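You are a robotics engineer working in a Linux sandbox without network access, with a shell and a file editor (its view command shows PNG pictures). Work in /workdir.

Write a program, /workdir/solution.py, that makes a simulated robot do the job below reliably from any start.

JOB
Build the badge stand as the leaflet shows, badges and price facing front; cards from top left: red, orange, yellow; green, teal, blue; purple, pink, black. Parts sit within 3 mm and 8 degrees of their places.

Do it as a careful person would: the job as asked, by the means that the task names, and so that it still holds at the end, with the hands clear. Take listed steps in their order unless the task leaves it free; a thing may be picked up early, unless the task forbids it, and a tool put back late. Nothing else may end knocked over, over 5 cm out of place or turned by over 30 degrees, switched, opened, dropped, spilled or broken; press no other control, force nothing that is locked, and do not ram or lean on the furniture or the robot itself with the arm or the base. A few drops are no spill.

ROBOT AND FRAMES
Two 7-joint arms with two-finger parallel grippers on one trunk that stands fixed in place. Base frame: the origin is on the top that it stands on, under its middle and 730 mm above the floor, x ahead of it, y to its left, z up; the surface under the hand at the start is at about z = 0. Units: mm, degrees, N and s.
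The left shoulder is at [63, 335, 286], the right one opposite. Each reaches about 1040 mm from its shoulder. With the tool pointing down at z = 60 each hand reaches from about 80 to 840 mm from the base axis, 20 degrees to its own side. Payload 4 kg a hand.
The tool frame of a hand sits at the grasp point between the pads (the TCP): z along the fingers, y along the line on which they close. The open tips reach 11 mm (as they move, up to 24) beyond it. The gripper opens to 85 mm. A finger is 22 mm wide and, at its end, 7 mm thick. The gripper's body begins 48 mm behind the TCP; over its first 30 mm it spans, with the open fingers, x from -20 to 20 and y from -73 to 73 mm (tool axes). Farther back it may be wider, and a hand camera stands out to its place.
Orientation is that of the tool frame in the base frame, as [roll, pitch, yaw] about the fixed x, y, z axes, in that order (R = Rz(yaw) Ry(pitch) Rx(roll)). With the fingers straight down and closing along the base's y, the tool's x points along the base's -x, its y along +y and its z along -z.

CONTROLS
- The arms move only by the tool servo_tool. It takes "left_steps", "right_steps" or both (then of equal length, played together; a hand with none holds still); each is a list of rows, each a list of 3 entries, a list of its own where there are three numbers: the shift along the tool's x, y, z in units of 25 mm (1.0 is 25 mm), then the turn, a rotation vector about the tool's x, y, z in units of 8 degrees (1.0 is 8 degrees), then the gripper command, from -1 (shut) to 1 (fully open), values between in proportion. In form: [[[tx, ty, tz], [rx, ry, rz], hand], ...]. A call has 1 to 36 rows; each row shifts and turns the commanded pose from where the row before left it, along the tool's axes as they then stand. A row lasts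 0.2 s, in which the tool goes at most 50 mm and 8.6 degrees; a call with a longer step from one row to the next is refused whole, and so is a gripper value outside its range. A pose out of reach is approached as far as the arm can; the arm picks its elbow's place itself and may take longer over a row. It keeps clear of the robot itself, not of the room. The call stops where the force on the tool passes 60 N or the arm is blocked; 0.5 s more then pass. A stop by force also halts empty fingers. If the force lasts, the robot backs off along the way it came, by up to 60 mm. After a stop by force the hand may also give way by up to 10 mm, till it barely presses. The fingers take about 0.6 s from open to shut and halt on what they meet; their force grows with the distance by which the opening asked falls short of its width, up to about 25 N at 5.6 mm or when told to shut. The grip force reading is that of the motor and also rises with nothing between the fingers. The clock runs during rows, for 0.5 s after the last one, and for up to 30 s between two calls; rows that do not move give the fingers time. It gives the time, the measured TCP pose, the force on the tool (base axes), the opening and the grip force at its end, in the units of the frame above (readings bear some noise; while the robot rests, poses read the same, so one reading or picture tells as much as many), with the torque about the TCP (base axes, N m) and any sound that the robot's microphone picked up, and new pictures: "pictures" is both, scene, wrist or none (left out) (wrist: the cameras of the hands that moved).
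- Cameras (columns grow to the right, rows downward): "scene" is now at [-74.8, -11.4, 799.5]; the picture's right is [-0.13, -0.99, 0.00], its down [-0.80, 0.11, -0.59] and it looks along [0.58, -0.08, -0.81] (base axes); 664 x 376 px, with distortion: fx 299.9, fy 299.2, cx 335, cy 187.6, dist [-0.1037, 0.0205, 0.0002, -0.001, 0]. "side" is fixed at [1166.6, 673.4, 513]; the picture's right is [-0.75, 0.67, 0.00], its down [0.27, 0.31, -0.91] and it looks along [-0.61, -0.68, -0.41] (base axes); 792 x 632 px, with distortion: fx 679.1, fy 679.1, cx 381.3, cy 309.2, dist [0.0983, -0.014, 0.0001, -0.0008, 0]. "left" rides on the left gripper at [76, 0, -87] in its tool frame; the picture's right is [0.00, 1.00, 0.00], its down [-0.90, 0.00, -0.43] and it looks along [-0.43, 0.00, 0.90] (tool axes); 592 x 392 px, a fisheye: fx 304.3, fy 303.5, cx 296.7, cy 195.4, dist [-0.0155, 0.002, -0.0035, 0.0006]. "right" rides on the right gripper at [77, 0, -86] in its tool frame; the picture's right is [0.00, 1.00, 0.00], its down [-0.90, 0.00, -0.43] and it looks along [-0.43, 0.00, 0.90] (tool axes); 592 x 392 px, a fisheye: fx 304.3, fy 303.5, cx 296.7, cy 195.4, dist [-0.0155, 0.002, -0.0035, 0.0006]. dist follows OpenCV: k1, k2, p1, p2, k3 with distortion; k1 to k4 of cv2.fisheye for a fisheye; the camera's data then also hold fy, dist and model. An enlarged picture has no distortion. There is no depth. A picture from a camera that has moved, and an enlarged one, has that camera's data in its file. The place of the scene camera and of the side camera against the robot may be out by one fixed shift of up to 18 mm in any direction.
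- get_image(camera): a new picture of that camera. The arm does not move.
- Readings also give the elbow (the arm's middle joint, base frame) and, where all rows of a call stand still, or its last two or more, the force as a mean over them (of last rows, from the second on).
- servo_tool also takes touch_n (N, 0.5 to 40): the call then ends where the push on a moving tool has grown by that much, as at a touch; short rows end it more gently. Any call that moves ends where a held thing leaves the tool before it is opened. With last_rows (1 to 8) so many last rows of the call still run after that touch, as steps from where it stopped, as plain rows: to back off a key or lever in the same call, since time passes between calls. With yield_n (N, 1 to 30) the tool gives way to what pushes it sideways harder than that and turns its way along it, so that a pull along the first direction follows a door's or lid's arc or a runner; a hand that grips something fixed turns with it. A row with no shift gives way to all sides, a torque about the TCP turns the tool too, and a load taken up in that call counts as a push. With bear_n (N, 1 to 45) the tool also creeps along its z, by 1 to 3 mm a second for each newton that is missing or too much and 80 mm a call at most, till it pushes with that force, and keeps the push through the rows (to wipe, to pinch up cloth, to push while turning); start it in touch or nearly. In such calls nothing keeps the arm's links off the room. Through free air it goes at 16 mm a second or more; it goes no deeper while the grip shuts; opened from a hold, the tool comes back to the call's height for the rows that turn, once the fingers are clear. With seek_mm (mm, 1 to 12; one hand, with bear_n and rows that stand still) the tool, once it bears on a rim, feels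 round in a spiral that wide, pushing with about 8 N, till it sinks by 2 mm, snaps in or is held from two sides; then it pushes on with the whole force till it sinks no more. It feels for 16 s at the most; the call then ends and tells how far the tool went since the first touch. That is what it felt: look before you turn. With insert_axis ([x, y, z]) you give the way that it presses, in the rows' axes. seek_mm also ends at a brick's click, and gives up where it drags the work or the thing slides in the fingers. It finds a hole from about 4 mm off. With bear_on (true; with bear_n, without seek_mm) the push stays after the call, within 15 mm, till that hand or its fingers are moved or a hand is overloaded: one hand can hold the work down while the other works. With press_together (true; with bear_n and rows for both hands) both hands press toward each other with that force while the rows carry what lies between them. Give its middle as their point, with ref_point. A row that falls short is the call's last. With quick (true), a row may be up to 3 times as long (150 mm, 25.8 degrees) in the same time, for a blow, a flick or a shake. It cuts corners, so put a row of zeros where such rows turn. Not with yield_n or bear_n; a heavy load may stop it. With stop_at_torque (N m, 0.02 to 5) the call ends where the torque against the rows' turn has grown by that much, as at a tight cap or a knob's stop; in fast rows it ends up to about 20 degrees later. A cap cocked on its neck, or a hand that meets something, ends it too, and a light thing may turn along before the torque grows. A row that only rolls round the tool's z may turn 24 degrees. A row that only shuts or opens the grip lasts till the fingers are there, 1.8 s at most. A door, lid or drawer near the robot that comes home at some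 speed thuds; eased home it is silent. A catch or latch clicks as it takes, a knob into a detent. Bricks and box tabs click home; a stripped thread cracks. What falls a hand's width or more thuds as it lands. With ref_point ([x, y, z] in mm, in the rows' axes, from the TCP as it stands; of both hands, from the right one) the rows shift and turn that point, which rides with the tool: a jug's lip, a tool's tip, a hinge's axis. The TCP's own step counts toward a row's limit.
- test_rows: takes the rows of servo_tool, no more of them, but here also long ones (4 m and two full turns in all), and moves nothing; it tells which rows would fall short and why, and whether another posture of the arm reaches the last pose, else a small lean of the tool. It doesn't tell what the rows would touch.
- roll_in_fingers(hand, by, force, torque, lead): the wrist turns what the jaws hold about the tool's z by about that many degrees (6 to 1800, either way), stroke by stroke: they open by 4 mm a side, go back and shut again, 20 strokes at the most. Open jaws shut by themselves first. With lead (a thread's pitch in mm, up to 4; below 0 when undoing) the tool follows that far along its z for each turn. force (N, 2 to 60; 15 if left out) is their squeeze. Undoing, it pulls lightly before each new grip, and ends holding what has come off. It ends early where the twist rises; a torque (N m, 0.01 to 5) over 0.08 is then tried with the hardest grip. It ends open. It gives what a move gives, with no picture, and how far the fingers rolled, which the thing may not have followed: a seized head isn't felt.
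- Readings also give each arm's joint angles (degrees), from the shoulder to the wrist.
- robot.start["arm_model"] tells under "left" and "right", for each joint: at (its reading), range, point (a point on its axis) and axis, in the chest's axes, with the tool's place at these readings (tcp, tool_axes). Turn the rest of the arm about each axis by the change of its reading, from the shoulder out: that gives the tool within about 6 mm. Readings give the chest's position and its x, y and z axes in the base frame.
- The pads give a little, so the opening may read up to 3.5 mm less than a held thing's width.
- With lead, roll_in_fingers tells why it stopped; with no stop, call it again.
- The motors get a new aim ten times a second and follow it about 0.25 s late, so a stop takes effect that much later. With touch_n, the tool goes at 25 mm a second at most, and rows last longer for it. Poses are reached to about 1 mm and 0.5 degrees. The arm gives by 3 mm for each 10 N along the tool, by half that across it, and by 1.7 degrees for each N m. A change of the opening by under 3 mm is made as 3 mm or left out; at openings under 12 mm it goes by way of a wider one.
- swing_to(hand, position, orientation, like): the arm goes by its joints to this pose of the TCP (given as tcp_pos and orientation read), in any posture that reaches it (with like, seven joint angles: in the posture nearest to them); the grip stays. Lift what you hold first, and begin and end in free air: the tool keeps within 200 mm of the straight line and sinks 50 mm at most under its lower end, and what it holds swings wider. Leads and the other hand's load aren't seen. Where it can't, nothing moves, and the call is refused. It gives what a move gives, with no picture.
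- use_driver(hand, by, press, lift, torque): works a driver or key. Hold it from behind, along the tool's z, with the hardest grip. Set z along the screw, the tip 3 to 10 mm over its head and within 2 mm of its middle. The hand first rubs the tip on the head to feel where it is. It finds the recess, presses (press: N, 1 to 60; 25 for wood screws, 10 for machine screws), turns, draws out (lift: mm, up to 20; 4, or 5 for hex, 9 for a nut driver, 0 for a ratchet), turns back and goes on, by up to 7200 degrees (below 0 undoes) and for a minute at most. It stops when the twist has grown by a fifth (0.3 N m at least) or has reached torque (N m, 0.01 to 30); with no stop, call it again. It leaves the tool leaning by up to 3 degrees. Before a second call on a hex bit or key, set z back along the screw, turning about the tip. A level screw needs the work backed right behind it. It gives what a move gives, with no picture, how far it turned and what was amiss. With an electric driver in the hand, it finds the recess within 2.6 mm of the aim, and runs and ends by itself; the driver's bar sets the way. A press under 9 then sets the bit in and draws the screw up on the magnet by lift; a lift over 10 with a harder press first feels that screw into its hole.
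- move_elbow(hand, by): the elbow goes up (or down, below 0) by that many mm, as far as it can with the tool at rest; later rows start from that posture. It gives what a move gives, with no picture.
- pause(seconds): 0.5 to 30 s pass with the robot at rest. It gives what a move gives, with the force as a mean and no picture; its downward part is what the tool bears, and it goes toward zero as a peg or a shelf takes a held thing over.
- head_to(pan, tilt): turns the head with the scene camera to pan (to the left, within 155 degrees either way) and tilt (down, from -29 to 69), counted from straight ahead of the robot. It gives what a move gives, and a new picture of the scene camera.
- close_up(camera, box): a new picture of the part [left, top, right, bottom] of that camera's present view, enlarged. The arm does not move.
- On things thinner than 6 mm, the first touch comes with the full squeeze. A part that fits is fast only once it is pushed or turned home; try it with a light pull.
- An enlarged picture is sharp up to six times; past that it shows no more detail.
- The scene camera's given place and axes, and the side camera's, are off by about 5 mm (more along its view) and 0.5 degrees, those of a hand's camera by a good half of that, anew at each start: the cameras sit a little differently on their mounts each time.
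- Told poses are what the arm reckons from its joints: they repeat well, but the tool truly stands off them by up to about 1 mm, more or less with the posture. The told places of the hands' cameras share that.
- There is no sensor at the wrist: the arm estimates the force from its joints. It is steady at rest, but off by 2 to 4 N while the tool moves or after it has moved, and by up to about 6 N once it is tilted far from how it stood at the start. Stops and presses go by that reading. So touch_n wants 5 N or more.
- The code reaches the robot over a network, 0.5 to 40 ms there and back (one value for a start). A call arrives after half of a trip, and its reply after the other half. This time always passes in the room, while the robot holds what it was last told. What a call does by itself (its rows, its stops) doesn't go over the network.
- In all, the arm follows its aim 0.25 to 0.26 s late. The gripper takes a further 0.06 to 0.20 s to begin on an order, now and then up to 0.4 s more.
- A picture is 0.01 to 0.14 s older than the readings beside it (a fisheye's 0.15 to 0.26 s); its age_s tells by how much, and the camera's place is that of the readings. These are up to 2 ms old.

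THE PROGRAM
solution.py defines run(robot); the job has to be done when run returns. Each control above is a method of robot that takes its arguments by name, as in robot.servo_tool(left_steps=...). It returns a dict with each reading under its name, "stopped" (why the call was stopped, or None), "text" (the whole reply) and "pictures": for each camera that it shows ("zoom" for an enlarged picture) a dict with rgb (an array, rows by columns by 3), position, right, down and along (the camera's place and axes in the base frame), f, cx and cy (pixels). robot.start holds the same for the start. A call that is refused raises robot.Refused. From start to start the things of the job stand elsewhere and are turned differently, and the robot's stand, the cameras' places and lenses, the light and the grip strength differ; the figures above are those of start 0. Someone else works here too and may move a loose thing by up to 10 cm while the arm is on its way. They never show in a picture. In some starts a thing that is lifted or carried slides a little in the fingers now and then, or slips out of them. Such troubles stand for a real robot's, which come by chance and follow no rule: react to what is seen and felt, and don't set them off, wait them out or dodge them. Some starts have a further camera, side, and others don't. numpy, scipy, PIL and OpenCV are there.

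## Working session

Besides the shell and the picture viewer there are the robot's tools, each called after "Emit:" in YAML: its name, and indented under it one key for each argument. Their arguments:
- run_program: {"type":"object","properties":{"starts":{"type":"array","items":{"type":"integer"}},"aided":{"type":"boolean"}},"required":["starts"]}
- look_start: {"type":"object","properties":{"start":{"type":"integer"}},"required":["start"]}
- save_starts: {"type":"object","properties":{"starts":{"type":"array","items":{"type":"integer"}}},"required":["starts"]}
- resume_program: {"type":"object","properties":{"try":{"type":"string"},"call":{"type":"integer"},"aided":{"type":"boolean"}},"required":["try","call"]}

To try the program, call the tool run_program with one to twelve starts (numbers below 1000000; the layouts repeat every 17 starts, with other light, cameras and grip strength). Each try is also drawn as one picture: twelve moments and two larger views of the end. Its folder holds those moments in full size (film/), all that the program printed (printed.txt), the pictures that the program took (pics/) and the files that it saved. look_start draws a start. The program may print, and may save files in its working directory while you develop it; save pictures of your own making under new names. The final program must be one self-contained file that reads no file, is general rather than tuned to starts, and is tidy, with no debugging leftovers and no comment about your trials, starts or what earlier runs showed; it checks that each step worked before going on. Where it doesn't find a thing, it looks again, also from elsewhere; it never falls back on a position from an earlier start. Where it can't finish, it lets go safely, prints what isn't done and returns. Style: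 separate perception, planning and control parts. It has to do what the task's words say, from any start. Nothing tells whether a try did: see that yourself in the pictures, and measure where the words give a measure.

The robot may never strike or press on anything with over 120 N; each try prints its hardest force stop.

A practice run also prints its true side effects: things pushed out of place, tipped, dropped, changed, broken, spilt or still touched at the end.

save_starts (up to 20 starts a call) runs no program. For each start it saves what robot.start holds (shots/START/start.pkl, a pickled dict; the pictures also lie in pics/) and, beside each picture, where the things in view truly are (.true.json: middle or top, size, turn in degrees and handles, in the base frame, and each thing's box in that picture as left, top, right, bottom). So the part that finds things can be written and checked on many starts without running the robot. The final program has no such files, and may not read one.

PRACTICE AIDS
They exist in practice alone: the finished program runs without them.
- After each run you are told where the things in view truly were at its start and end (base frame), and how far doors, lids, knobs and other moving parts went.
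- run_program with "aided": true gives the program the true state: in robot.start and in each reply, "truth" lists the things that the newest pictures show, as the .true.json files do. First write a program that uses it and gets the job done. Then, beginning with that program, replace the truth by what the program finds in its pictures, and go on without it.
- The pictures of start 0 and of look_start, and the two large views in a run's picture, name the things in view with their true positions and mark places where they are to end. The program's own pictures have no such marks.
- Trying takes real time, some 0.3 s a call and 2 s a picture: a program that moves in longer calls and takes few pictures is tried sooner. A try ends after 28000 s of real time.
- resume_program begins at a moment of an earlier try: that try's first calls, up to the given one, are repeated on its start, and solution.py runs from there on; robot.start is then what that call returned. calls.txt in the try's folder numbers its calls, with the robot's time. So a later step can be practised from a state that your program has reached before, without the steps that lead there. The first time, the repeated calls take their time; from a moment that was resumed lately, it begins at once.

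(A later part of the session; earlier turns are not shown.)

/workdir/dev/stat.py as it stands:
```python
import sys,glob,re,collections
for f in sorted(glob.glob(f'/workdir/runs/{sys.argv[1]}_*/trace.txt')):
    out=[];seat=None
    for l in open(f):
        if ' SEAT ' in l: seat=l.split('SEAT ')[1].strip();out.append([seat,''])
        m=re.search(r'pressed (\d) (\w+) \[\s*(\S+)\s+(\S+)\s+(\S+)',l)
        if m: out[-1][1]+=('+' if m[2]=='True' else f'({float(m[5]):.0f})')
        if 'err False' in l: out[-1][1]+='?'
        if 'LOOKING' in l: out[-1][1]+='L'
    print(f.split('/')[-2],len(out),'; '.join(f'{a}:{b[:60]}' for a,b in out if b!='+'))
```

Emit:
run_program:
  starts: [75,76,77,78,79,80,81,82,84,85,86,87]

```text
start 75: the program ran to its end; ended at 1090 s after 560 calls; force stops 0; side effects: none; picture: runs/032_start75/film.png
truly, at the start (base frame, mm): stepped cheek middle [725.0, -45.0, 57.0], turned 90.0 degrees; stepped cheek middle [725.0, 125.0, 57.0], turned 90.0 degrees; plain rail middle [448.0, 48.0, 20.0], turned 89.0 degrees; plain rail middle [612.0, -264.0, 20.0], turned 4.0 degrees; drilled rail middle [575.0, -212.0, 20.0], turned 180.0 degrees; dowel post middle [725.0, 255.0, 61.0], turned 90.0 degrees; dowel post middle [725.0, 325.0, 61.0], turned 90.0 degrees; header sign middle [575.0, -322.0, 30.0], turned 180.0 degrees; price slate middle [660.0, 320.0, 25.0], turned 90.0 degrees; red badge card middle [563.0, 220.0, 44.0], turned 90.0 degrees; orange badge card middle [663.0, 220.0, 44.0], turned 90.0 degrees; yellow badge card middle [463.0, 320.0, 44.0], turned 90.0 degrees; green badge card middle [613.0, 220.0, 44.0], turned 90.0 degrees; teal badge card middle [513.0, 220.0, 44.0], turned 90.0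 degrees; blue badge card middle [513.0, 320.0, 44.0], turned 90.0 degrees; purple badge card middle [463.0, 220.0, 44.0], turned 90.0 degrees
truly, at the end (base frame, mm): stepped cheek middle [559.0, -83.0, 66.0], turned 180.0 degrees; stepped cheek middle [560.0, 113.0, 66.0], turned 180.0 degrees; plain rail middle [560.0, 15.0, 83.0], turned -90.0 degrees; plain rail middle [606.0, 14.0, 53.0], turned 90.0 degrees; drilled rail middle [514.0, 14.0, 113.0], turned -90.0 degrees; dowel post middle [514.0, 128.0, 160.0], turned 89.0 degrees; dowel post middle [513.0, -100.0, 160.0], turned 90.0 degrees; header sign middle [514.0, 14.0, 217.0], turned -90.0 degrees; price slate middle [644.0, 15.0, 36.0], turned 90.0 degrees; red badge card middle [519.0, -47.0, 148.0], turned 90.0 degrees; orange badge card middle [519.0, 15.0, 148.0], turned 90.0 degrees; yellow badge card middle [519.0, 77.0, 148.0], turned 90.0 degrees; green badge card middle [565.0, -47.0, 118.0], turned 90.0 degrees; teal badge card middle [565.0, 14.0, 118.0], turned 90.0 degrees; blue badge card middle [565.0, 76.0, 118.0], turned 90.0 degrees; purple badge card middle [611.0, -48.0, 88.0], turned 90.0 degrees
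the header is not where it was
the stand is built

start 76: the program ran to its end; ended at 891 s after 505 calls; force stops 0; side effects: none; picture: runs/032_start76/film.png
truly, at the start (base frame, mm): stepped cheek middle [725.0, -45.0, 57.0], turned 90.0 degrees; stepped cheek middle [725.0, 125.0, 57.0], turned 90.0 degrees; plain rail middle [575.0, -157.0, 20.0], turned 180.0 degrees; plain rail middle [575.0, -267.0, 20.0], turned 180.0 degrees; drilled rail middle [575.0, -212.0, 20.0], turned 180.0 degrees; dowel post middle [725.0, 255.0, 61.0], turned 90.0 degrees; dowel post middle [725.0, 325.0, 61.0], turned 90.0 degrees; header sign middle [575.0, -322.0, 30.0], turned 180.0 degrees; price slate middle [660.0, 320.0, 25.0], turned 90.0 degrees; red badge card middle [563.0, 220.0, 44.0], turned 90.0 degrees; orange badge card middle [663.0, 220.0, 44.0], turned 90.0 degrees; yellow badge card middle [463.0, 320.0, 44.0], turned 90.0 degrees; green badge card middle [613.0, 220.0, 44.0], turned 90.0 degrees; teal badge card middle [513.0, 220.0, 44.0], turned 90.0 degrees; blue badge card middle [513.0, 320.0, 44.0], turned 90.0 degrees; purple badge card middle [463.0, 220.0, 44.0], turned 90.0 degrees
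truly, at the end (base frame, mm): stepped cheek middle [561.0, -83.0, 66.0], turned -180.0 degrees; stepped cheek middle [560.0, 113.0, 66.0], turned -180.0 degrees; plain rail middle [560.0, 15.0, 83.0], turned 90.0 degrees; plain rail middle [606.0, 16.0, 53.0], turned -90.0 degrees; drilled rail middle [514.0, 14.0, 113.0], turned 90.0 degrees; dowel post middle [515.0, 128.0, 160.0], turned 90.0 degrees; dowel post middle [514.0, -99.0, 160.0], turned 108.0 degrees; header sign middle [515.0, 15.0, 217.0], turned -90.0 degrees; price slate middle [645.0, 15.0, 36.0], turned 90.0 degrees; red badge card middle [520.0, -48.0, 148.0], turned 90.0 degrees; orange badge card middle [520.0, 14.0, 148.0], turned 90.0 degrees; yellow badge card middle [520.0, 76.0, 148.0], turned 90.0 degrees; green badge card middle [566.0, -47.0, 118.0], turned 90.0 degrees; teal badge card middle [565.0, 15.0, 118.0], turned 90.0 degrees; blue badge card middle [565.0, 76.0, 118.0], turned 90.0 degrees; purple badge card middle [612.0, -47.0, 88.0], turned 90.0 degrees
the stand is built

start 77: the program ran to its end; ended at 1034 s after 546 calls; force stops 0; side effects: none; picture: runs/032_start77/film.png
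truly, at the start (base frame, mm): stepped cheek middle [725.0, -45.0, 57.0], turned 90.0 degrees; stepped cheek middle [725.0, 125.0, 57.0], turned 90.0 degrees; plain rail middle [575.0, -157.0, 20.0], turned 180.0 degrees; plain rail middle [575.0, -267.0, 20.0], turned 180.0 degrees; drilled rail middle [575.0, -212.0, 20.0], turned 180.0 degrees; dowel post middle [725.0, 255.0, 61.0], turned 90.0 degrees; dowel post middle [725.0, 325.0, 61.0], turned 90.0 degrees; header sign middle [640.0, -322.0, 30.0], turned 176.0 degrees; price slate middle [660.0, 320.0, 25.0], turned 90.0 degrees; red badge card middle [563.0, 220.0, 44.0], turned 90.0 degrees; orange badge card middle [663.0, 220.0, 44.0], turned 90.0 degrees; yellow badge card middle [463.0, 320.0, 44.0], turned 90.0 degrees; green badge card middle [613.0, 220.0, 44.0], turned 90.0 degrees; teal badge card middle [513.0, 220.0, 44.0], turned 90.0 degrees; blue badge card middle [513.0, 320.0, 44.0], turned 90.0 degrees; purple badge card middle [463.0, 220.0, 44.0], turned 90.0 degrees
truly, at the end (base frame, mm): stepped cheek middle [560.0, -83.0, 66.0], turned 180.0 degrees; stepped cheek middle [560.0, 113.0, 66.0], turned 180.0 degrees; plain rail middle [606.0, 14.0, 53.0], turned 90.0 degrees; plain rail middle [560.0, 14.0, 83.0], turned 90.0 degrees; drilled rail middle [514.0, 15.0, 113.0], turned 90.0 degrees; dowel post middle [514.0, 129.0, 160.0], turned 89.0 degrees; dowel post middle [514.0, -99.0, 160.0], turned 90.0 degrees; header sign middle [515.0, 15.0, 217.0], turned -90.0 degrees; price slate middle [645.0, 14.0, 36.0], turned 90.0 degrees; red badge card middle [520.0, -47.0, 148.0], turned 90.0 degrees; orange badge card middle [520.0, 14.0, 148.0], turned 90.0 degrees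; yellow badge card middle [520.0, 77.0, 148.0], turned 90.0 degrees; green badge card middle [565.0, -48.0, 118.0], turned 90.0 degrees; teal badge card middle [566.0, 14.0, 118.0], turned 90.0 degrees; blue badge card middle [566.0, 76.0, 118.0], turned 90.0 degrees; purple badge card middle [612.0, -47.0, 88.0], turned 90.0 degrees
the plain rail is not where it was
the stand is built

start 78: the program ran to its end; ended at 1170 s after 592 calls; force stops 0; side effects: none; picture: runs/032_start78/film.png
truly, at the start (base frame, mm): stepped cheek middle [725.0, -45.0, 57.0], turned 90.0 degrees; stepped cheek middle [725.0, 125.0, 57.0], turned 90.0 degrees; plain rail middle [575.0, -157.0, 20.0], turned 180.0 degrees; plain rail middle [575.0, -267.0, 20.0], turned 180.0 degrees; drilled rail middle [575.0, -212.0, 20.0], turned 180.0 degrees; dowel post middle [725.0, 255.0, 61.0], turned 90.0 degrees; dowel post middle [725.0, 325.0, 61.0], turned 90.0 degrees; header sign middle [575.0, -322.0, 30.0], turned 180.0 degrees; price slate middle [660.0, 320.0, 25.0], turned 90.0 degrees; red badge card middle [563.0, 220.0, 44.0], turned 90.0 degrees; orange badge card middle [663.0, 220.0, 44.0], turned 90.0 degrees; yellow badge card middle [463.0, 320.0, 44.0], turned 90.0 degrees; green badge card middle [613.0, 220.0, 44.0], turned 90.0 degrees; teal badge card middle [513.0, 220.0, 44.0], turned 90.0 degrees; blue badge card middle [513.0, 320.0, 44.0], turned 90.0 degrees; purple badge card middle [463.0, 220.0, 44.0], turned 90.0 degrees
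truly, at the end (base frame, mm): stepped cheek middle [561.0, -83.0, 66.0], turned -180.0 degrees; stepped cheek middle [560.0, 113.0, 66.0], turned -180.0 degrees; plain rail middle [560.0, 14.0, 83.0], turned 90.0 degrees; plain rail middle [606.0, 15.0, 53.0], turned 90.0 degrees; drilled rail middle [515.0, 14.0, 113.0], turned 90.0 degrees; dowel post middle [515.0, 128.0, 160.0], turned 91.0 degrees; dowel post middle [516.0, -100.0, 160.0], turned -149.0 degrees; header sign middle [516.0, 14.0, 217.0], turned 90.0 degrees; price slate middle [645.0, 14.0, 36.0], turned 90.0 degrees; red badge card middle [521.0, -47.0, 148.0], turned 90.0 degrees; orange badge card middle [521.0, 14.0, 148.0], turned 90.0 degrees; yellow badge card middle [520.0, 76.0, 148.0], turned 90.0 degrees; green badge card middle [566.0, -48.0, 118.0], turned 90.0 degrees; teal badge card middle [566.0, 14.0, 118.0], turned 90.0 degrees; blue badge card middle [566.0, 76.0, 118.0], turned 90.0 degrees; purple badge card middle [612.0, -47.0, 88.0], turned 90.0 degrees
the purple card slipped out of the fingers
the dowel slipped out of the fingers
the stand is built

start 79: the program ran to its end; ended at 992 s after 541 calls; force stops 0; side effects: none; picture: runs/032_start79/film.png
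truly, at the start (base frame, mm): stepped cheek middle [725.0, -45.0, 57.0], turned 90.0 degrees; stepped cheek middle [725.0, 125.0, 57.0], turned 90.0 degrees; plain rail middle [575.0, -157.0, 20.0], turned 180.0 degrees; plain rail middle [575.0, -267.0, 20.0], turned 180.0 degrees; drilled rail middle [575.0, -212.0, 20.0], turned 180.0 degrees; dowel post middle [725.0, 255.0, 61.0], turned 90.0 degrees; dowel post middle [725.0, 325.0, 61.0], turned 90.0 degrees; header sign middle [593.0, -353.0, 30.0], turned -177.0 degrees; price slate middle [660.0, 320.0, 25.0], turned 90.0 degrees; red badge card middle [563.0, 220.0, 44.0], turned 90.0 degrees; orange badge card middle [663.0, 220.0, 44.0], turned 90.0 degrees; yellow badge card middle [463.0, 320.0, 44.0], turned 90.0 degrees; green badge card middle [613.0, 220.0, 44.0], turned 90.0 degrees; teal badge card middle [513.0, 220.0, 44.0], turned 90.0 degrees; blue badge card middle [513.0, 320.0, 44.0], turned 90.0 degrees; purple badge card middle [463.0, 220.0, 44.0], turned 90.0 degrees
truly, at the end (base frame, mm): stepped cheek middle [560.0, -83.0, 66.0], turned -180.0 degrees; stepped cheek middle [560.0, 113.0, 66.0], turned 180.0 degrees; plain rail middle [560.0, 14.0, 83.0], turned 90.0 degrees; plain rail middle [606.0, 14.0, 53.0], turned 90.0 degrees; drilled rail middle [514.0, 15.0, 113.0], turned -90.0 degrees; dowel post middle [514.0, 129.0, 160.0], turned 90.0 degrees; dowel post middle [514.0, -99.0, 160.0], turned 90.0 degrees; header sign middle [515.0, 15.0, 217.0], turned -90.0 degrees; price slate middle [645.0, 15.0, 36.0], turned 90.0 degrees; red badge card middle [519.0, -47.0, 148.0], turned 90.0 degrees; orange badge card middle [519.0, 14.0, 148.0], turned 90.0 degrees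; yellow badge card middle [519.0, 76.0, 148.0], turned 90.0 degrees; green badge card middle [565.0, -48.0, 118.0], turned 90.0 degrees; teal badge card middle [566.0, 14.0, 118.0], turned 90.0 degrees; blue badge card middle [566.0, 77.0, 118.0], turned 90.0 degrees; purple badge card middle [612.0, -48.0, 88.0], turned 90.0 degrees
the orange card slipped out of the fingers
the stand is built

start 80: the program ran to its end; ended at 919 s after 508 calls; force stops 0; side effects: none; picture: runs/032_start80/film.png
truly, at the start (base frame, mm): stepped cheek middle [725.0, -45.0, 57.0], turned 90.0 degrees; stepped cheek middle [725.0, 125.0, 57.0], turned 90.0 degrees; plain rail middle [575.0, -157.0, 20.0], turned 180.0 degrees; plain rail middle [575.0, -267.0, 20.0], turned 180.0 degrees; drilled rail middle [575.0, -212.0, 20.0], turned 180.0 degrees; dowel post middle [725.0, 255.0, 61.0], turned 90.0 degrees; dowel post middle [725.0, 325.0, 61.0], turned 90.0 degrees; header sign middle [575.0, -322.0, 30.0], turned 180.0 degrees; price slate middle [660.0, 320.0, 25.0], turned 90.0 degrees; red badge card middle [563.0, 220.0, 44.0], turned 90.0 degrees; orange badge card middle [663.0, 220.0, 44.0], turned 90.0 degrees; yellow badge card middle [463.0, 320.0, 44.0], turned 90.0 degrees; green badge card middle [613.0, 220.0, 44.0], turned 90.0 degrees; teal badge card middle [513.0, 220.0, 44.0], turned 90.0 degrees; blue badge card middle [513.0, 320.0, 44.0], turned 90.0 degrees; purple badge card middle [463.0, 220.0, 44.0], turned 90.0 degrees
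truly, at the end (base frame, mm): stepped cheek middle [560.0, -83.0, 66.0], turned -180.0 degrees; stepped cheek middle [560.0, 113.0, 66.0], turned 180.0 degrees; plain rail middle [606.0, 15.0, 53.0], turned 90.0 degrees; plain rail middle [560.0, 15.0, 83.0], turned -90.0 degrees; drilled rail middle [514.0, 15.0, 113.0], turned 90.0 degrees; dowel post middle [515.0, 129.0, 160.0], turned 89.0 degrees; dowel post middle [513.0, -99.0, 160.0], turned 90.0 degrees; header sign middle [514.0, 15.0, 217.0], turned -90.0 degrees; price slate middle [645.0, 15.0, 36.0], turned 90.0 degrees; red badge card middle [519.0, -47.0, 148.0], turned 90.0 degrees; orange badge card middle [520.0, 14.0, 148.0], turned 90.0 degrees; yellow badge card middle [520.0, 76.0, 148.0], turned 90.0 degrees; green badge card middle [566.0, -47.0, 118.0], turned 90.0 degrees; teal badge card middle [566.0, 14.0, 118.0], turned 90.0 degrees; blue badge card middle [566.0, 76.0, 118.0], turned 90.0 degrees; purple badge card middle [611.0, -47.0, 88.0], turned 90.0 degrees
the stand is built

start 81: the program ran to its end; ended at 1058 s after 541 calls; force stops 0; side effects: none; picture: runs/032_start81/film.png
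truly, at the start (base frame, mm): stepped cheek middle [725.0, -45.0, 57.0], turned 90.0 degrees; stepped cheek middle [725.0, 125.0, 57.0], turned 90.0 degrees; plain rail middle [575.0, -157.0, 20.0], turned 180.0 degrees; plain rail middle [575.0, -267.0, 20.0], turned 180.0 degrees; drilled rail middle [575.0, -212.0, 20.0], turned 180.0 degrees; dowel post middle [725.0, 255.0, 61.0], turned 90.0 degrees; dowel post middle [725.0, 325.0, 61.0], turned 90.0 degrees; header sign middle [761.0, -144.0, 30.0], turned 91.0 degrees; price slate middle [660.0, 320.0, 25.0], turned 90.0 degrees; red badge card middle [563.0, 220.0, 44.0], turned 90.0 degrees; orange badge card middle [663.0, 220.0, 44.0], turned 90.0 degrees; yellow badge card middle [463.0, 320.0, 44.0], turned 90.0 degrees; green badge card middle [613.0, 220.0, 44.0], turned 90.0 degrees; teal badge card middle [513.0, 220.0, 44.0], turned 90.0 degrees; blue badge card middle [513.0, 320.0, 44.0], turned 90.0 degrees; purple badge card middle [463.0, 220.0, 44.0], turned 90.0 degrees
truly, at the end (base frame, mm): stepped cheek middle [560.0, -83.0, 66.0], turned 180.0 degrees; stepped cheek middle [560.0, 113.0, 66.0], turned 180.0 degrees; plain rail middle [560.0, 15.0, 83.0], turned 90.0 degrees; plain rail middle [606.0, 14.0, 53.0], turned 90.0 degrees; drilled rail middle [515.0, 15.0, 113.0], turned 90.0 degrees; dowel post middle [515.0, 129.0, 160.0], turned 90.0 degrees; dowel post middle [515.0, -99.0, 160.0], turned 90.0 degrees; header sign middle [515.0, 16.0, 217.0], turned 90.0 degrees; price slate middle [645.0, 16.0, 36.0], turned 90.0 degrees; red badge card middle [520.0, -47.0, 148.0], turned 90.0 degrees; orange badge card middle [520.0, 16.0, 148.0], turned 90.0 degrees;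 yellow badge card middle [520.0, 78.0, 148.0], turned 90.0 degrees; green badge card middle [566.0, -47.0, 118.0], turned 90.0 degrees; teal badge card middle [566.0, 14.0, 118.0], turned 90.0 degrees; blue badge card middle [566.0, 76.0, 118.0], turned 90.0 degrees; purple badge card middle [612.0, -48.0, 88.0], turned 90.0 degrees
the drilled rail is not where it was
the stand is built

start 82: the program ran to its end; ended at 1115 s after 559 calls; force stops 0; side effects: none; picture: runs/032_start82/film.png
truly, at the start (base frame, mm): stepped cheek middle [675.0, -45.0, 57.0], turned 90.0 degrees; stepped cheek middle [675.0, 125.0, 57.0], turned 90.0 degrees; plain rail middle [568.0, -155.0, 20.0], turned -178.0 degrees; plain rail middle [548.0, -253.0, 20.0], turned -178.0 degrees; drilled rail middle [525.0, -212.0, 20.0], turned 180.0 degrees; dowel post middle [675.0, 255.0, 61.0], turned 90.0 degrees; dowel post middle [675.0, 325.0, 61.0], turned 90.0 degrees; header sign middle [487.0, -352.0, 30.0], turned 0.0 degrees; price slate middle [610.0, 320.0, 25.0], turned 90.0 degrees; red badge card middle [513.0, 220.0, 44.0], turned 90.0 degrees; orange badge card middle [613.0, 220.0, 44.0], turned 90.0 degrees; yellow badge card middle [413.0, 320.0, 44.0], turned 90.0 degrees; green badge card middle [563.0, 220.0, 44.0], turned 90.0 degrees; teal badge card middle [463.0, 220.0, 44.0], turned 90.0 degrees; blue badge card middle [463.0, 320.0, 44.0], turned 90.0 degrees; purple badge card middle [413.0, 220.0, 44.0], turned 90.0 degrees
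truly, at the end (base frame, mm): stepped cheek middle [509.0, -83.0, 66.0], turned 180.0 degrees; stepped cheek middle [511.0, 113.0, 66.0], turned 180.0 degrees; plain rail middle [556.0, 15.0, 53.0], turned 90.0 degrees; plain rail middle [510.0, 15.0, 83.0], turned -91.0 degrees; drilled rail middle [464.0, 15.0, 113.0], turned -91.0 degrees; dowel post middle [465.0, 129.0, 160.0], turned 90.0 degrees; dowel post middle [462.0, -99.0, 160.0], turned 90.0 degrees; header sign middle [464.0, 16.0, 217.0], turned 89.0 degrees; price slate middle [595.0, 16.0, 36.0], turned 90.0 degrees; red badge card middle [469.0, -47.0, 148.0], turned 89.0 degrees; orange badge card middle [469.0, 15.0, 148.0], turned 89.0 degrees; yellow badge card middle [470.0, 77.0, 148.0], turned 89.0 degrees; green badge card middle [515.0, -47.0, 118.0], turned 89.0 degrees; teal badge card middle [515.0, 14.0, 118.0], turned 89.0 degrees; blue badge card middle [516.0, 77.0, 118.0], turned 89.0 degrees; purple badge card middle [561.0, -48.0, 88.0], turned 90.0 degrees
the plain rail is not where it was
the stand is built

start 84: the program ran to its end; ended at 902 s after 504 calls; force stops 0; side effects: none; picture: runs/032_start84/film.png
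truly, at the start (base frame, mm): stepped cheek middle [725.0, -45.0, 57.0], turned 90.0 degrees; stepped cheek middle [725.0, 125.0, 57.0], turned 90.0 degrees; plain rail middle [575.0, -157.0, 20.0], turned 180.0 degrees; plain rail middle [626.0, -263.0, 20.0], turned -7.0 degrees; drilled rail middle [575.0, -212.0, 20.0], turned 180.0 degrees; dowel post middle [725.0, 255.0, 61.0], turned 90.0 degrees; dowel post middle [725.0, 325.0, 61.0], turned 90.0 degrees; header sign middle [575.0, -322.0, 30.0], turned 180.0 degrees; price slate middle [660.0, 320.0, 25.0], turned 90.0 degrees; red badge card middle [563.0, 220.0, 44.0], turned 90.0 degrees; orange badge card middle [663.0, 220.0, 44.0], turned 90.0 degrees; yellow badge card middle [463.0, 320.0, 44.0], turned 90.0 degrees; green badge card middle [613.0, 220.0, 44.0], turned 90.0 degrees; teal badge card middle [513.0, 220.0, 44.0], turned 90.0 degrees; blue badge card middle [513.0, 320.0, 44.0], turned 90.0 degrees; purple badge card middle [463.0, 220.0, 44.0], turned 90.0 degrees
truly, at the end (base frame, mm): stepped cheek middle [560.0, -83.0, 66.0], turned -180.0 degrees; stepped cheek middle [560.0, 113.0, 66.0], turned -180.0 degrees; plain rail middle [606.0, 15.0, 53.0], turned -90.0 degrees; plain rail middle [560.0, 14.0, 83.0], turned 90.0 degrees; drilled rail middle [513.0, 14.0, 113.0], turned -90.0 degrees; dowel post middle [513.0, 128.0, 160.0], turned 89.0 degrees; dowel post middle [513.0, -100.0, 160.0], turned 90.0 degrees; header sign middle [513.0, 15.0, 217.0], turned -90.0 degrees; price slate middle [645.0, 15.0, 36.0], turned 90.0 degrees; red badge card middle [519.0, -47.0, 148.0], turned 90.0 degrees; orange badge card middle [519.0, 14.0, 148.0], turned 90.0 degrees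; yellow badge card middle [519.0, 76.0, 148.0], turned 90.0 degrees; green badge card middle [565.0, -48.0, 118.0], turned 90.0 degrees; teal badge card middle [565.0, 14.0, 118.0], turned 90.0 degrees; blue badge card middle [565.0, 76.0, 118.0], turned 90.0 degrees; purple badge card middle [611.0, -47.0, 88.0], turned 90.0 degrees
the stand is built

start 85: the program ran to its end; ended at 1049 s after 566 calls; force stops 0; side effects: none; picture: runs/032_start85/film.png
truly, at the start (base frame, mm): stepped cheek middle [725.0, -45.0, 57.0], turned 90.0 degrees; stepped cheek middle [725.0, 125.0, 57.0], turned 90.0 degrees; plain rail middle [575.0, -157.0, 20.0], turned 180.0 degrees; plain rail middle [575.0, -267.0, 20.0], turned 180.0 degrees; drilled rail middle [575.0, -212.0, 20.0], turned 180.0 degrees; dowel post middle [725.0, 255.0, 61.0], turned 90.0 degrees; dowel post middle [725.0, 325.0, 61.0], turned 90.0 degrees; header sign middle [575.0, -322.0, 30.0], turned 180.0 degrees; price slate middle [660.0, 320.0, 25.0], turned 90.0 degrees; red badge card middle [563.0, 220.0, 44.0], turned 90.0 degrees; orange badge card middle [663.0, 220.0, 44.0], turned 90.0 degrees; yellow badge card middle [463.0, 320.0, 44.0], turned 90.0 degrees; green badge card middle [613.0, 220.0, 44.0], turned 90.0 degrees; teal badge card middle [513.0, 220.0, 44.0], turned 90.0 degrees; blue badge card middle [513.0, 320.0, 44.0], turned 90.0 degrees; purple badge card middle [463.0, 220.0, 44.0], turned 90.0 degrees
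truly, at the end (base frame, mm): stepped cheek middle [560.0, -83.0, 66.0], turned 180.0 degrees; stepped cheek middle [561.0, 113.0, 66.0], turned 180.0 degrees; plain rail middle [560.0, 14.0, 83.0], turned -90.0 degrees; plain rail middle [606.0, 14.0, 53.0], turned 90.0 degrees; drilled rail middle [514.0, 15.0, 113.0], turned -90.0 degrees; dowel post middle [514.0, -99.0, 160.0], turned 90.0 degrees; dowel post middle [514.0, 128.0, 160.0], turned 90.0 degrees; header sign middle [514.0, 15.0, 217.0], turned -90.0 degrees; price slate middle [645.0, 16.0, 36.0], turned 90.0 degrees; red badge card middle [519.0, -48.0, 148.0], turned 90.0 degrees; orange badge card middle [519.0, 15.0, 148.0], turned 90.0 degrees; yellow badge card middle [520.0, 76.0, 148.0], turned 90.0 degrees; green badge card middle [565.0, -48.0, 118.0], turned 90.0 degrees; teal badge card middle [565.0, 15.0, 118.0], turned 90.0 degrees; blue badge card middle [566.0, 76.0, 118.0], turned 90.0 degrees; purple badge card middle [611.0, -47.0, 88.0], turned 90.0 degrees
the plain rail is not where it was
the stand is built

start 86: the program ran to its end; ended at 1786 s after 846 calls; force stops 0; side effects: none; picture: runs/032_start86/film.png
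truly, at the start (base frame, mm): stepped cheek middle [725.0, -45.0, 57.0], turned 90.0 degrees; stepped cheek middle [725.0, 125.0, 57.0], turned 90.0 degrees; plain rail middle [575.0, -157.0, 20.0], turned 180.0 degrees; plain rail middle [575.0, -267.0, 20.0], turned 180.0 degrees; drilled rail middle [575.0, -212.0, 20.0], turned 180.0 degrees; dowel post middle [725.0, 255.0, 61.0], turned 90.0 degrees; dowel post middle [725.0, 325.0, 61.0], turned 90.0 degrees; header sign middle [575.0, -322.0, 30.0], turned 180.0 degrees; price slate middle [660.0, 320.0, 25.0], turned 90.0 degrees; red badge card middle [563.0, 220.0, 44.0], turned 90.0 degrees; orange badge card middle [663.0, 220.0, 44.0], turned 90.0 degrees; yellow badge card middle [463.0, 320.0, 44.0], turned 90.0 degrees; green badge card middle [613.0, 220.0, 44.0], turned 90.0 degrees; teal badge card middle [513.0, 220.0, 44.0], turned 90.0 degrees; blue badge card middle [513.0, 320.0, 44.0], turned 90.0 degrees; purple badge card middle [463.0, 220.0, 44.0], turned 90.0 degrees
truly, at the end (base frame, mm): stepped cheek middle [560.0, -83.0, 66.0], turned -180.0 degrees; stepped cheek middle [559.0, 113.0, 66.0], turned -180.0 degrees; plain rail middle [559.0, 15.0, 83.0], turned 90.0 degrees; plain rail middle [605.0, 15.0, 53.0], turned 90.0 degrees; drilled rail middle [514.0, 14.0, 113.0], turned 91.0 degrees; dowel post middle [513.0, 128.0, 160.0], turned 90.0 degrees; dowel post middle [515.0, -100.0, 160.0], turned 90.0 degrees; header sign middle [515.0, 15.0, 217.0], turned 91.0 degrees; price slate middle [645.0, 16.0, 36.0], turned 90.0 degrees; red badge card middle [520.0, -48.0, 148.0], turned 91.0 degrees; orange badge card middle [519.0, 14.0, 148.0], turned 91.0 degrees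; yellow badge card middle [519.0, 76.0, 148.0], turned 91.0 degrees; green badge card middle [565.0, -48.0, 118.0], turned 90.0 degrees; teal badge card middle [565.0, 15.0, 118.0], turned 90.0 degrees; blue badge card middle [565.0, 77.0, 118.0], turned 90.0 degrees; purple badge card middle [611.0, -47.0, 88.0], turned 90.0 degrees
the blue card slipped out of the fingers
the blue card slipped out of the fingers
the blue card could not be passed on
the blue card is not rightly between the fingers
the blue card is not rightly between the fingers
the blue card is not rightly between the fingers
the stand is built

start 87: the program ran to its end; ended at 913 s after 502 calls; force stops 0; side effects: none; picture: runs/032_start87/film.png
truly, at the start (base frame, mm): stepped cheek middle [725.0, -45.0, 57.0], turned 90.0 degrees; stepped cheek middle [725.0, 125.0, 57.0], turned 90.0 degrees; plain rail middle [575.0, -157.0, 20.0], turned 180.0 degrees; plain rail middle [575.0, -267.0, 20.0], turned 180.0 degrees; drilled rail middle [575.0, -212.0, 20.0], turned 180.0 degrees; dowel post middle [725.0, 255.0, 61.0], turned 90.0 degrees; dowel post middle [725.0, 325.0, 61.0], turned 90.0 degrees; header sign middle [575.0, -322.0, 30.0], turned 180.0 degrees; price slate middle [660.0, 320.0, 25.0], turned 90.0 degrees; red badge card middle [563.0, 220.0, 44.0], turned 90.0 degrees; orange badge card middle [663.0, 220.0, 44.0], turned 90.0 degrees; yellow badge card middle [463.0, 320.0, 44.0], turned 90.0 degrees; green badge card middle [613.0, 220.0, 44.0], turned 90.0 degrees; teal badge card middle [513.0, 220.0, 44.0], turned 90.0 degrees; blue badge card middle [513.0, 320.0, 44.0], turned 90.0 degrees; purple badge card middle [463.0,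 220.0, 44.0], turned 90.0 degrees
truly, at the end (base frame, mm): stepped cheek middle [560.0, -83.0, 66.0], turned 180.0 degrees; stepped cheek middle [560.0, 113.0, 66.0], turned -180.0 degrees; plain rail middle [560.0, 15.0, 83.0], turned -90.0 degrees; plain rail middle [607.0, 15.0, 53.0], turned 90.0 degrees; drilled rail middle [514.0, 15.0, 113.0], turned -90.0 degrees; dowel post middle [515.0, 128.0, 160.0], turned 90.0 degrees; dowel post middle [514.0, -100.0, 160.0], turned 90.0 degrees; header sign middle [515.0, 15.0, 217.0], turned -90.0 degrees; price slate middle [645.0, 14.0, 36.0], turned 90.0 degrees; red badge card middle [519.0, -48.0, 148.0], turned 90.0 degrees; orange badge card middle [520.0, 15.0, 148.0], turned 90.0 degrees; yellow badge card middle [520.0, 76.0, 148.0], turned 90.0 degrees; green badge card middle [565.0, -47.0, 118.0], turned 90.0 degrees; teal badge card middle [565.0, 14.0, 118.0], turned 90.0 degrees; blue badge card middle [565.0, 76.0, 118.0], turned 90.0 degrees; purple badge card middle [612.0, -47.0, 88.0], turned 90.0 degrees
the stand is built
```

```bash
cd /workdir; python3 dev/stat.py 032; for d in runs/032_*; do echo $d $(awk '/REVIEW$/{buf=""} {buf=buf"\n"$0} END{print buf}' $d/trace.txt | grep -E "SITS|REVIEWED|LOOKING|END" | awk '{print $3,$4}' | sort | uniq -c | tr '\n' ' '); done; awk '/REVIEW$/{buf=""} {buf=buf"\n"$0} END{print buf}' runs/032_start86/trace.txt | grep -E "SITS|END" | cut -c1-150; for d in runs/032_*; do grep END $d/trace.txt; done
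```

```text
032_start75 18 header:L+; price slate:+L
032_start76 18 
032_start77 18 right cheek:(1)+; middle rail:L+
032_start78 18 purple card:L+; left dowel:L+
032_start79 18 orange card:L+
032_start80 18 
032_start81 18 top rail:L+
032_start82 18 low rail:L+; red card:(-9)+
032_start84 18 price slate:?+
032_start85 18 right cheek:(-2)(1)+; low rail:L+
032_start86 18 blue card:LLLLLL+; price slate:?+L
032_start87 18 
runs/032_start75 1 END real 1 LOOKING for 1 REVIEWED True 1 SITS False 10 SITS True
runs/032_start76 1 END real 1 REVIEWED True 11 SITS True
runs/032_start77 1 END real 1 REVIEWED True 11 SITS True
runs/032_start78 1 END real 1 REVIEWED True 11 SITS True
runs/032_start79 1 END real 1 REVIEWED True 11 SITS True
runs/032_start80 1 END real 1 REVIEWED True 11 SITS True
runs/032_start81 1 END real 1 REVIEWED True 11 SITS True
runs/032_start82 1 END real 1 REVIEWED True 11 SITS True
runs/032_start84 1 END real 1 REVIEWED True 11 SITS True
runs/032_start85 1 END real 1 REVIEWED True 11 SITS True
runs/032_start86 1 END real 1 LOOKING for 1 REVIEWED True 1 SITS False 10 SITS True
runs/032_start87 1 END real 1 REVIEWED True 11 SITS True
[816 t=1691]   SITS True red card [-0.35 -0.61  0.19 -1.52 -0.04 -0.04]
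[816 t=1691]   SITS True orange card [-0.53 -0.39  0.22 -1.29 -0.13 -0.15]
[816 t=1691]   SITS True yellow card [-0.32 -0.05  0.39 -0.7  -0.07 -0.36]
[816 t=1691]   SITS True green card [-0.77  0.11  0.94 -0.86 -0.04  0.17]
[816 t=1691]   SITS False teal card [ 0.44 -0.57  2.27 -1.16  0.15  0.57]
[845 t=1770]   SITS True blue card [ 0.18  0.25 -0.72 -1.78  0.01 -0.37]
[845 t=1770]   SITS True purple card [ 0.38  0.08  1.07  0.96  0.09 -0.13]
[845 t=1770]   SITS True pink card [ 0.08 -0.6  -1.95 -0.36  0.02  0.14]
[845 t=1770]   SITS True black card [-0.86  0.02 -0.76  0.43 -0.06 -0.36]
[845 t=1770]   SITS True header [ 0.84  0.07 -0.04  0.36 -0.01 -0.03]
[845 t=1770]   SITS True price slate [ 0.95 -0.08  0.23  0.05  0.1  -0.03]
[846 t=1786] END real 3106 cpu 338
[560 t=1090] END real 2252 cpu 225
[505 t=891] END real 1946 cpu 154
[546 t=1034] END real 2173 cpu 191
[592 t=1170] END real 2304 cpu 206
[541 t=992] END real 2094 cpu 170
[508 t=919] END real 2040 cpu 158
[541 t=1058] END real 2188 cpu 203
[559 t=1115] END real 2372 cpu 260
[504 t=902] END real 1938 cpu 157
[566 t=1049] END real 2229 cpu 187
[846 t=1786] END real 3106 cpu 338
[502 t=912] END real 2032 cpu 151
```

```bash
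cd /workdir && awk '/SEAT blue card/{on=1} /SEAT purple/{on=0} on' runs/032_start86/trace.txt | grep -vE "plausible|ELBOW" | cut -c1-210 | head -120
```

```text
[315 t=550] SEAT blue card
[315 t=550]  pick left [510.82 320.51   9.04] tool [ 0.    0.   82.76] lean 1 w 1.5 open 16.5
[317 t=555]   fit130 blue c s=0.75/47 x=0.73 z=0.75 m=17 d=[ 0.02  0.34 -0.   -0.28  0.02  0.63]
[324 t=566] TROUBLE in pick Dropped the blue card slipped out of the fingers
[324 t=566] TROUBLE in fetch Dropped the blue card slipped out of the fingers
[324 t=566]  LOOKING for blue card [510.48 320.88  22.57] lost324
[327 t=572]   call left stop: out of reach pos [427.  369.5 139.6] F [-1.3  1.3 -0.5] w 85.3
[351 t=639]   NOREACH right 1
[351 t=639]   wayup True [512.56 320.87  43.53] y [-1.    0.    0.06] z [ 0.06 -0.    1.  ]
[351 t=639]  FOUND blue card [512.56 320.87  43.53] x [0. 1. 0.] z [ 0.06 -0.    1.  ] 
[351 t=639]  pick left [510.41 320.9    8.59] tool [ 0.    0.   82.76] lean 1 w 1.5 open 16.5
[353 t=652]   fit131 blue c s=0.76/46 x=0.73 z=0.78 m=17 d=[-0.39 -0.21  0.25  0.19  0.02 -0.01]
[358 t=662]   held w 1.6 f 25.5 J [ 11.  33.  15. 102. -11.  48. -80.]
[359 t=664] TROUBLE in reach Dropped the blue card slipped out of the fingers
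[359 t=664] TROUBLE in install Dropped the blue card slipped out of the fingers
[359 t=664]  LOOKING for blue card [510.64 321.52  89.9 ] lost359
[372 t=687]   call left stop: out of reach pos [521.  337.8 191.7] F [1.6 0.6 0.8] w 85.3
[377 t=732]   call right stop: out of reach pos [443.9 283.6 173.8] F [-0.8  0.1 -1.2] w 85.3
[380 t=744]   call left stop: out of reach pos [479.1 399.2 329.8] F [-0.3  1.6  0.2] w 85.3
[390 t=764]   wayup True [536.88 320.44  41.47] y [-0.65  0.    0.76] z [0.76 0.   0.65]
[390 t=764]  FOUND blue card [536.88 320.44  41.47] x [-0.  1. -0.] z [0.76 0.   0.65] 
[390 t=764]  RESCUE
[390 t=764]  pick left [510.31 320.39  18.69] tool [ 0.    5.72 40.72] lean 4 w 56 open 71.0
[391 t=773]   call right stop: out of reach pos [ 478.6 -399.9  331.7] F [-0.8  0.1 -0.1] w 85.3
[396 t=785]   fit132 blue c s=0.84/64 x=0.86 z=0.75 m=29 d=[-0.74  0.48  0.06 -0.    0.03 -0.01] st=[ 0.41 -0.89 -0.77]
[401 t=792]   clasp True 56 55.9 17.0
[402 t=795]   held w 55.9 f 17.1 J [ 11.  40.  16.  93. -13.  53.  10.]
[407 t=810]   wayup True [591.44 255.55 182.72] y [ 0.13  0.99 -0.04] z [-0.92  0.13  0.36]
[407 t=810]   shown [-0.92  0.13  0.36] hold [-1.67 -0.2  -1.12  0.35 -0.16  0.14]
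[407 t=810]  SETDOWN
[411 t=830]   call left stop: stopped in row 5 (left hand): the force on the tool changed  pos [580.1 240.8  40.9] F [-2.3  0.5  2. ] w 55.9
[414 t=834] TROUBLE in rescue Mislaid the blue card could not be passed on
[414 t=834] TROUBLE in fetch Mislaid the blue card could not be passed on
[414 t=834]  LOOKING for blue card [580.56 269.71  12.12] lost414
[418 t=846]   call left stop: out of reach pos [542.6 308.7 163.9] F [-1.2  0.9 -1.3] w 85.3
[430 t=870]   call right stop: out of reach pos [ 480.6 -400.7  329.8] F [-0.9  0.2  0.2] w 85.3
[445 t=941]   call right stop: out of reach pos [ 480.9 -399.7  330.5] F [ 0.4 -0.5  0. ] w 85.3
[448 t=950]   wayup True [581.42 238.07  24.68] y [ 0.12 -0.    0.99] z [-0.01 -1.   -0.  ]
[448 t=950]  FOUND blue card [581.42 238.07  24.68] x [ 0.99 -0.01 -0.12] z [-0.01 -1.   -0.  ] 
[448 t=950]  RESCUE
[448 t=950]  pick left [581.63 273.07  24.75] tool [ 0.  18.1 35. ] lean 7 w 56 open 71.0
[453 t=963]   fit133 blue c s=0.85/94 x=0.85 z=0.80 m=43 d=[ 0.3  -0.49  0.08 -0.08 -0.05 -0.  ] st=[-0.28 -0.28 -0.05]
[461 t=974]   clasp False 56 61.1 0.0
[463 t=978] TROUBLE in pick Mislaid the blue card is not rightly between the fingers
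[463 t=978] TROUBLE in rescue Mislaid the blue card is not rightly between the fingers
[463 t=978] TROUBLE in fetch Mislaid the blue card is not rightly between the fingers
[463 t=978]  LOOKING for blue card [581.87 272.98  24.23] lost463
[477 t=1004]   call right stop: out of reach pos [316.  118.8 258.8] F [-1.3  1.  -1.2] w 85.3
[491 t=1047]   call right stop: out of reach pos [ 480.8 -399.5  331.3] F [-1.2  0.9 -1. ] w 85.3
[494 t=1057]   wayup True [582.94 237.94  24.21] y [ 0.12 -0.    0.99] z [-0.01 -1.   -0.  ]
[494 t=1057]  FOUND blue card [582.94 237.94  24.21] x [ 0.99 -0.01 -0.12] z [-0.01 -1.   -0.  ] 
[494 t=1057]  RESCUE
[494 t=1057]  pick left [583.17 272.94  24.25] tool [ 0.  19.1 25. ] lean 7 w 56 open 71.0
[499 t=1070]   fit134 blue c s=0.89/93 x=0.88 z=0.86 m=47 d=[ 0.35  0.03  0.11 -0.03 -0.02 -0.07] st=[ 0.09 -0.75 -0.15]
[507 t=1081]   clasp False 56 61.6 0.0
[509 t=1084] TROUBLE in pick Mislaid the blue card is not rightly between the fingers
[509 t=1084] TROUBLE in rescue Mislaid the blue card is not rightly between the fingers
[509 t=1084] TROUBLE in fetch Mislaid the blue card is not rightly between the fingers
[509 t=1084]  LOOKING for blue card [583.51 272.83  24.24] lost509
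[524 t=1116]   call left stop: out of reach pos [593.7 255.2 181.6] F [ 0.   0.8 -0.5] w 85.3
[542 t=1180]   wayup True [584.25 237.94  24.1 ] y [ 0.12 -0.    0.99] z [-0.01 -1.   -0.  ]
[542 t=1180]  FOUND blue card [584.25 237.94  24.1 ] x [ 0.99 -0.01 -0.12] z [-0.01 -1.   -0.  ] 
[542 t=1180]  RESCUE
[542 t=1180]  pick left [584.48 272.94  24.15] tool [ 0.  19.1 45. ] lean 7 w 56 open 71.0
[547 t=1196]   fit135 blue c s=0.84/96 x=0.90 z=0.73 m=42 d=[ 0.39 -0.36  0.01 -0.05 -0.02  0.04] st=[ 0.13 -0.08 -0.09]
[555 t=1207]   clasp False 56 61.6 0.0
[557 t=1211] TROUBLE in pick Mislaid the blue card is not rightly between the fingers
[557 t=1211] TROUBLE in rescue Mislaid the blue card is not rightly between the fingers
[557 t=1211] TROUBLE in fetch Mislaid the blue card is not rightly between the fingers
[557 t=1211]  LOOKING for blue card [584.82 272.92  23.74] lost557
[571 t=1238]   call right stop: out of reach pos [319.  119.  256.3] F [-2.4  0.7 -0.6] w 85.3
[585 t=1282]   call right stop: out of reach pos [ 480.7 -399.9  330.7] F [-0.6  0.5 -0.4] w 85.3
[588 t=1292]   wayup True [584.4  238.02  24.07] y [ 0.12 -0.    0.99] z [-0.01 -1.   -0.  ]
[588 t=1292]  FOUND blue card [584.4  238.02  24.07] x [ 0.99 -0.01 -0.12] z [-0.01 -1.   -0.  ] 
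[588 t=1292]  RESCUE
[588 t=1292]  pick left [584.64 273.02  24.11] tool [ 0.  12.1 12. ] lean 7 w 56 open 71.0
[593 t=1306]   fit136 blue c s=0.84/100 x=0.85 z=0.78 m=45 d=[ 0.02  0.14 -0.08 -0.15 -0.07  0.03] st=[ 0.2  -0.4  -1.16]
[598 t=1313]   clasp True 56 55.9 31.0
[599 t=1314]   held w 55.9 f 31.1 J [ 18.  50.  20.  79. -18.  61. -84.]
[605 t=1336]   wayup True [ 598.48 -154.98  196.71] y [-0.15  0.93  0.33] z [-0.94 -0.02 -0.35]
[605 t=1336]   shown [-0.94 -0.02 -0.35] hold [-1.66 -0.37  0.08 -0.29  1.58  0.25]
[606 t=1342]   call left stop: out of reach pos [ 619.6 -143.7  210.3] F [-0.3  2.1 -1.1] w 55.9
[610 t=1351]   fit137 blue c s=0.77/56 x=0.80 z=0.70 m=21 d=[ 0.13 -0.63  0.08 -0.15  0.18  0.08] st=[-0.42  0.68 -0.72] st=[-0.01 -0.75  0.08]
[610 t=1351]   fit138 blue c s=0.76/57 x=0.77 z=0.68 m=21 d=[ 0.1  -1.03 -0.11 -0.16  0.21  0.08] st=[-0.43  0.33 -0.5 ] st=[-0.34 -0.14 -0.03]
[610 t=1351]   fit139 blue c s=0.72/59 x=0.69 z=0.71 m=20 d=[ 0.44  1.95  1.56 -0.15  0.44  0.12] st=[-1.14  0.09 -0.37] st=[-0.59 -0.27 -0.05]
[610 t=1351]    err True 2 [-250.43  -43.97  110.4    29.24  -60.72  -67.95]
[615 t=1360]   HANDED True right [ 0.    0.   82.76] [ 0.  0. -1.] w 1.6 F [-3.5  1.9 -0.2]
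[619 t=1370]   fit140 blue c s=0.76/83 x=0.73 z=0.77 m=30 d=[-1.71 -0.03 -0.99  0.07  1.73  0.18] | plain  s=0.69/134 x=0.46 z=0.71 m=39 st=[ 0.44 -0.55  0.18] st=[ 0.33  0.59 -0.5 ]
[619 t=1370]   fit141 blue c s=0.80/82 x=0.77 z=0.79 m=33 d=[-1.78 -0.02 -1.53  0.1   2.11  0.26] | plain  s=0.69/134 x=0.45 z=0.71 m=39 st=[ 0.4  -0.44  0.19] st=[ 0.22  0.13 -0.3 ]
[619 t=1370]   fit142 blue c s=0.80/82 x=0.77 z=0.79 m=33 d=[-1.79  0.05  2.25  0.12  2.17  0.29] | plain  s=0.69/134 x=0.46 z=0.71 m=39 st=[ 0.26 -0.46  0.26] st=[ 0.23 -0.05 -0.09]
[619 t=1370]    err True 2 [-1.25 -0.33 10.89  0.22  1.59  0.08]
[624 t=1377]   fit143 blue c s=0.77/119 x=0.73 z=0.80 m=44 d=[-1.69 -0.24 -1.   -0.02  1.94  0.12] | plain  s=0.70/179 x=0.63 z=0.71 m=55 st=[ 0.17 -0.77  0.16] st=[ 0.41  0.47 -0.16] st=[-0.65  0.14 -1.11]
[624 t=1377]   fit144 blue c s=0.77/123 x=0.74 z=0.79 m=46 d=[-1.65 -0.3  -1.29 -0.02  2.22  0.11] | plain  s=0.70/179 x=0.64 z=0.71 m=55 st=[ 0.16 -0.52  0.32] st=[0.29 0.11 0.04] st=[-0.44 -0.12 -0.86]
[624 t=1377]   fit145 blue c s=0.77/124 x=0.74 z=0.80 m=47 d=[-1.37 -0.24  2.43 -0.01  2.13  0.11] | plain  s=0.70/178 x=0.63 z=0.71 m=54 st=[ 0.01 -0.67  0.15] st=[ 0.35 -0.12  0.08] st=[-0.35 -0.26 -0.81]
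[624 t=1377]    err True 3 [0.07 0.4  4.52 0.32 0.3  0.13]
[625 t=1381]   pressed 0 True [  0.43  -0.44 -10.38  -0.18  -0.19   0.13] F [-0.4  0.4 -0.2]
[630 t=1385]   fit146 blue c s=0.85/58 x=0.85 z=0.80 m=27 d=[ 0.35 -0.32 -0.51 -0.35  0.15  0.03] | plain  s=0.78/81 x=0.76 z=0.76 m=31 st=[ 0.21 -0.51 -0.14] st=[-0.28  0.21 -0.6 ]
[630 t=1385]   fit147 blue c s=0.86/65 x=0.86 z=0.80 m=31 d=[ 0.38 -0.81 -3.61 -0.43  0.23  0.07] | plain  s=0.78/81 x=0.76 z=0.76 m=31 st=[ 0.15 -0.46 -0.  ] st=[-0.17  0.1  -0.56]
[630 t=1385]   fit148 blue c s=0.16/79 x=0.08 z=0.30 m=-20 d=[ 0.27 -0.06 -0.42 -0.52  0.11  0.12] | plain  s=0.69/63 x=0.77 z=0.65 m=19 st=[-0.02 -0.51  0.06] st=[-0.19  0.25 -0.62]
[630 t=1385]    err True 2 [  0.28  -0.05 -11.42   3.36   0.25   0.07]
[630 t=1385] DONE blue card [ 0.28 -0.08 -0.42 -0.64  0.25  0.06] 
```

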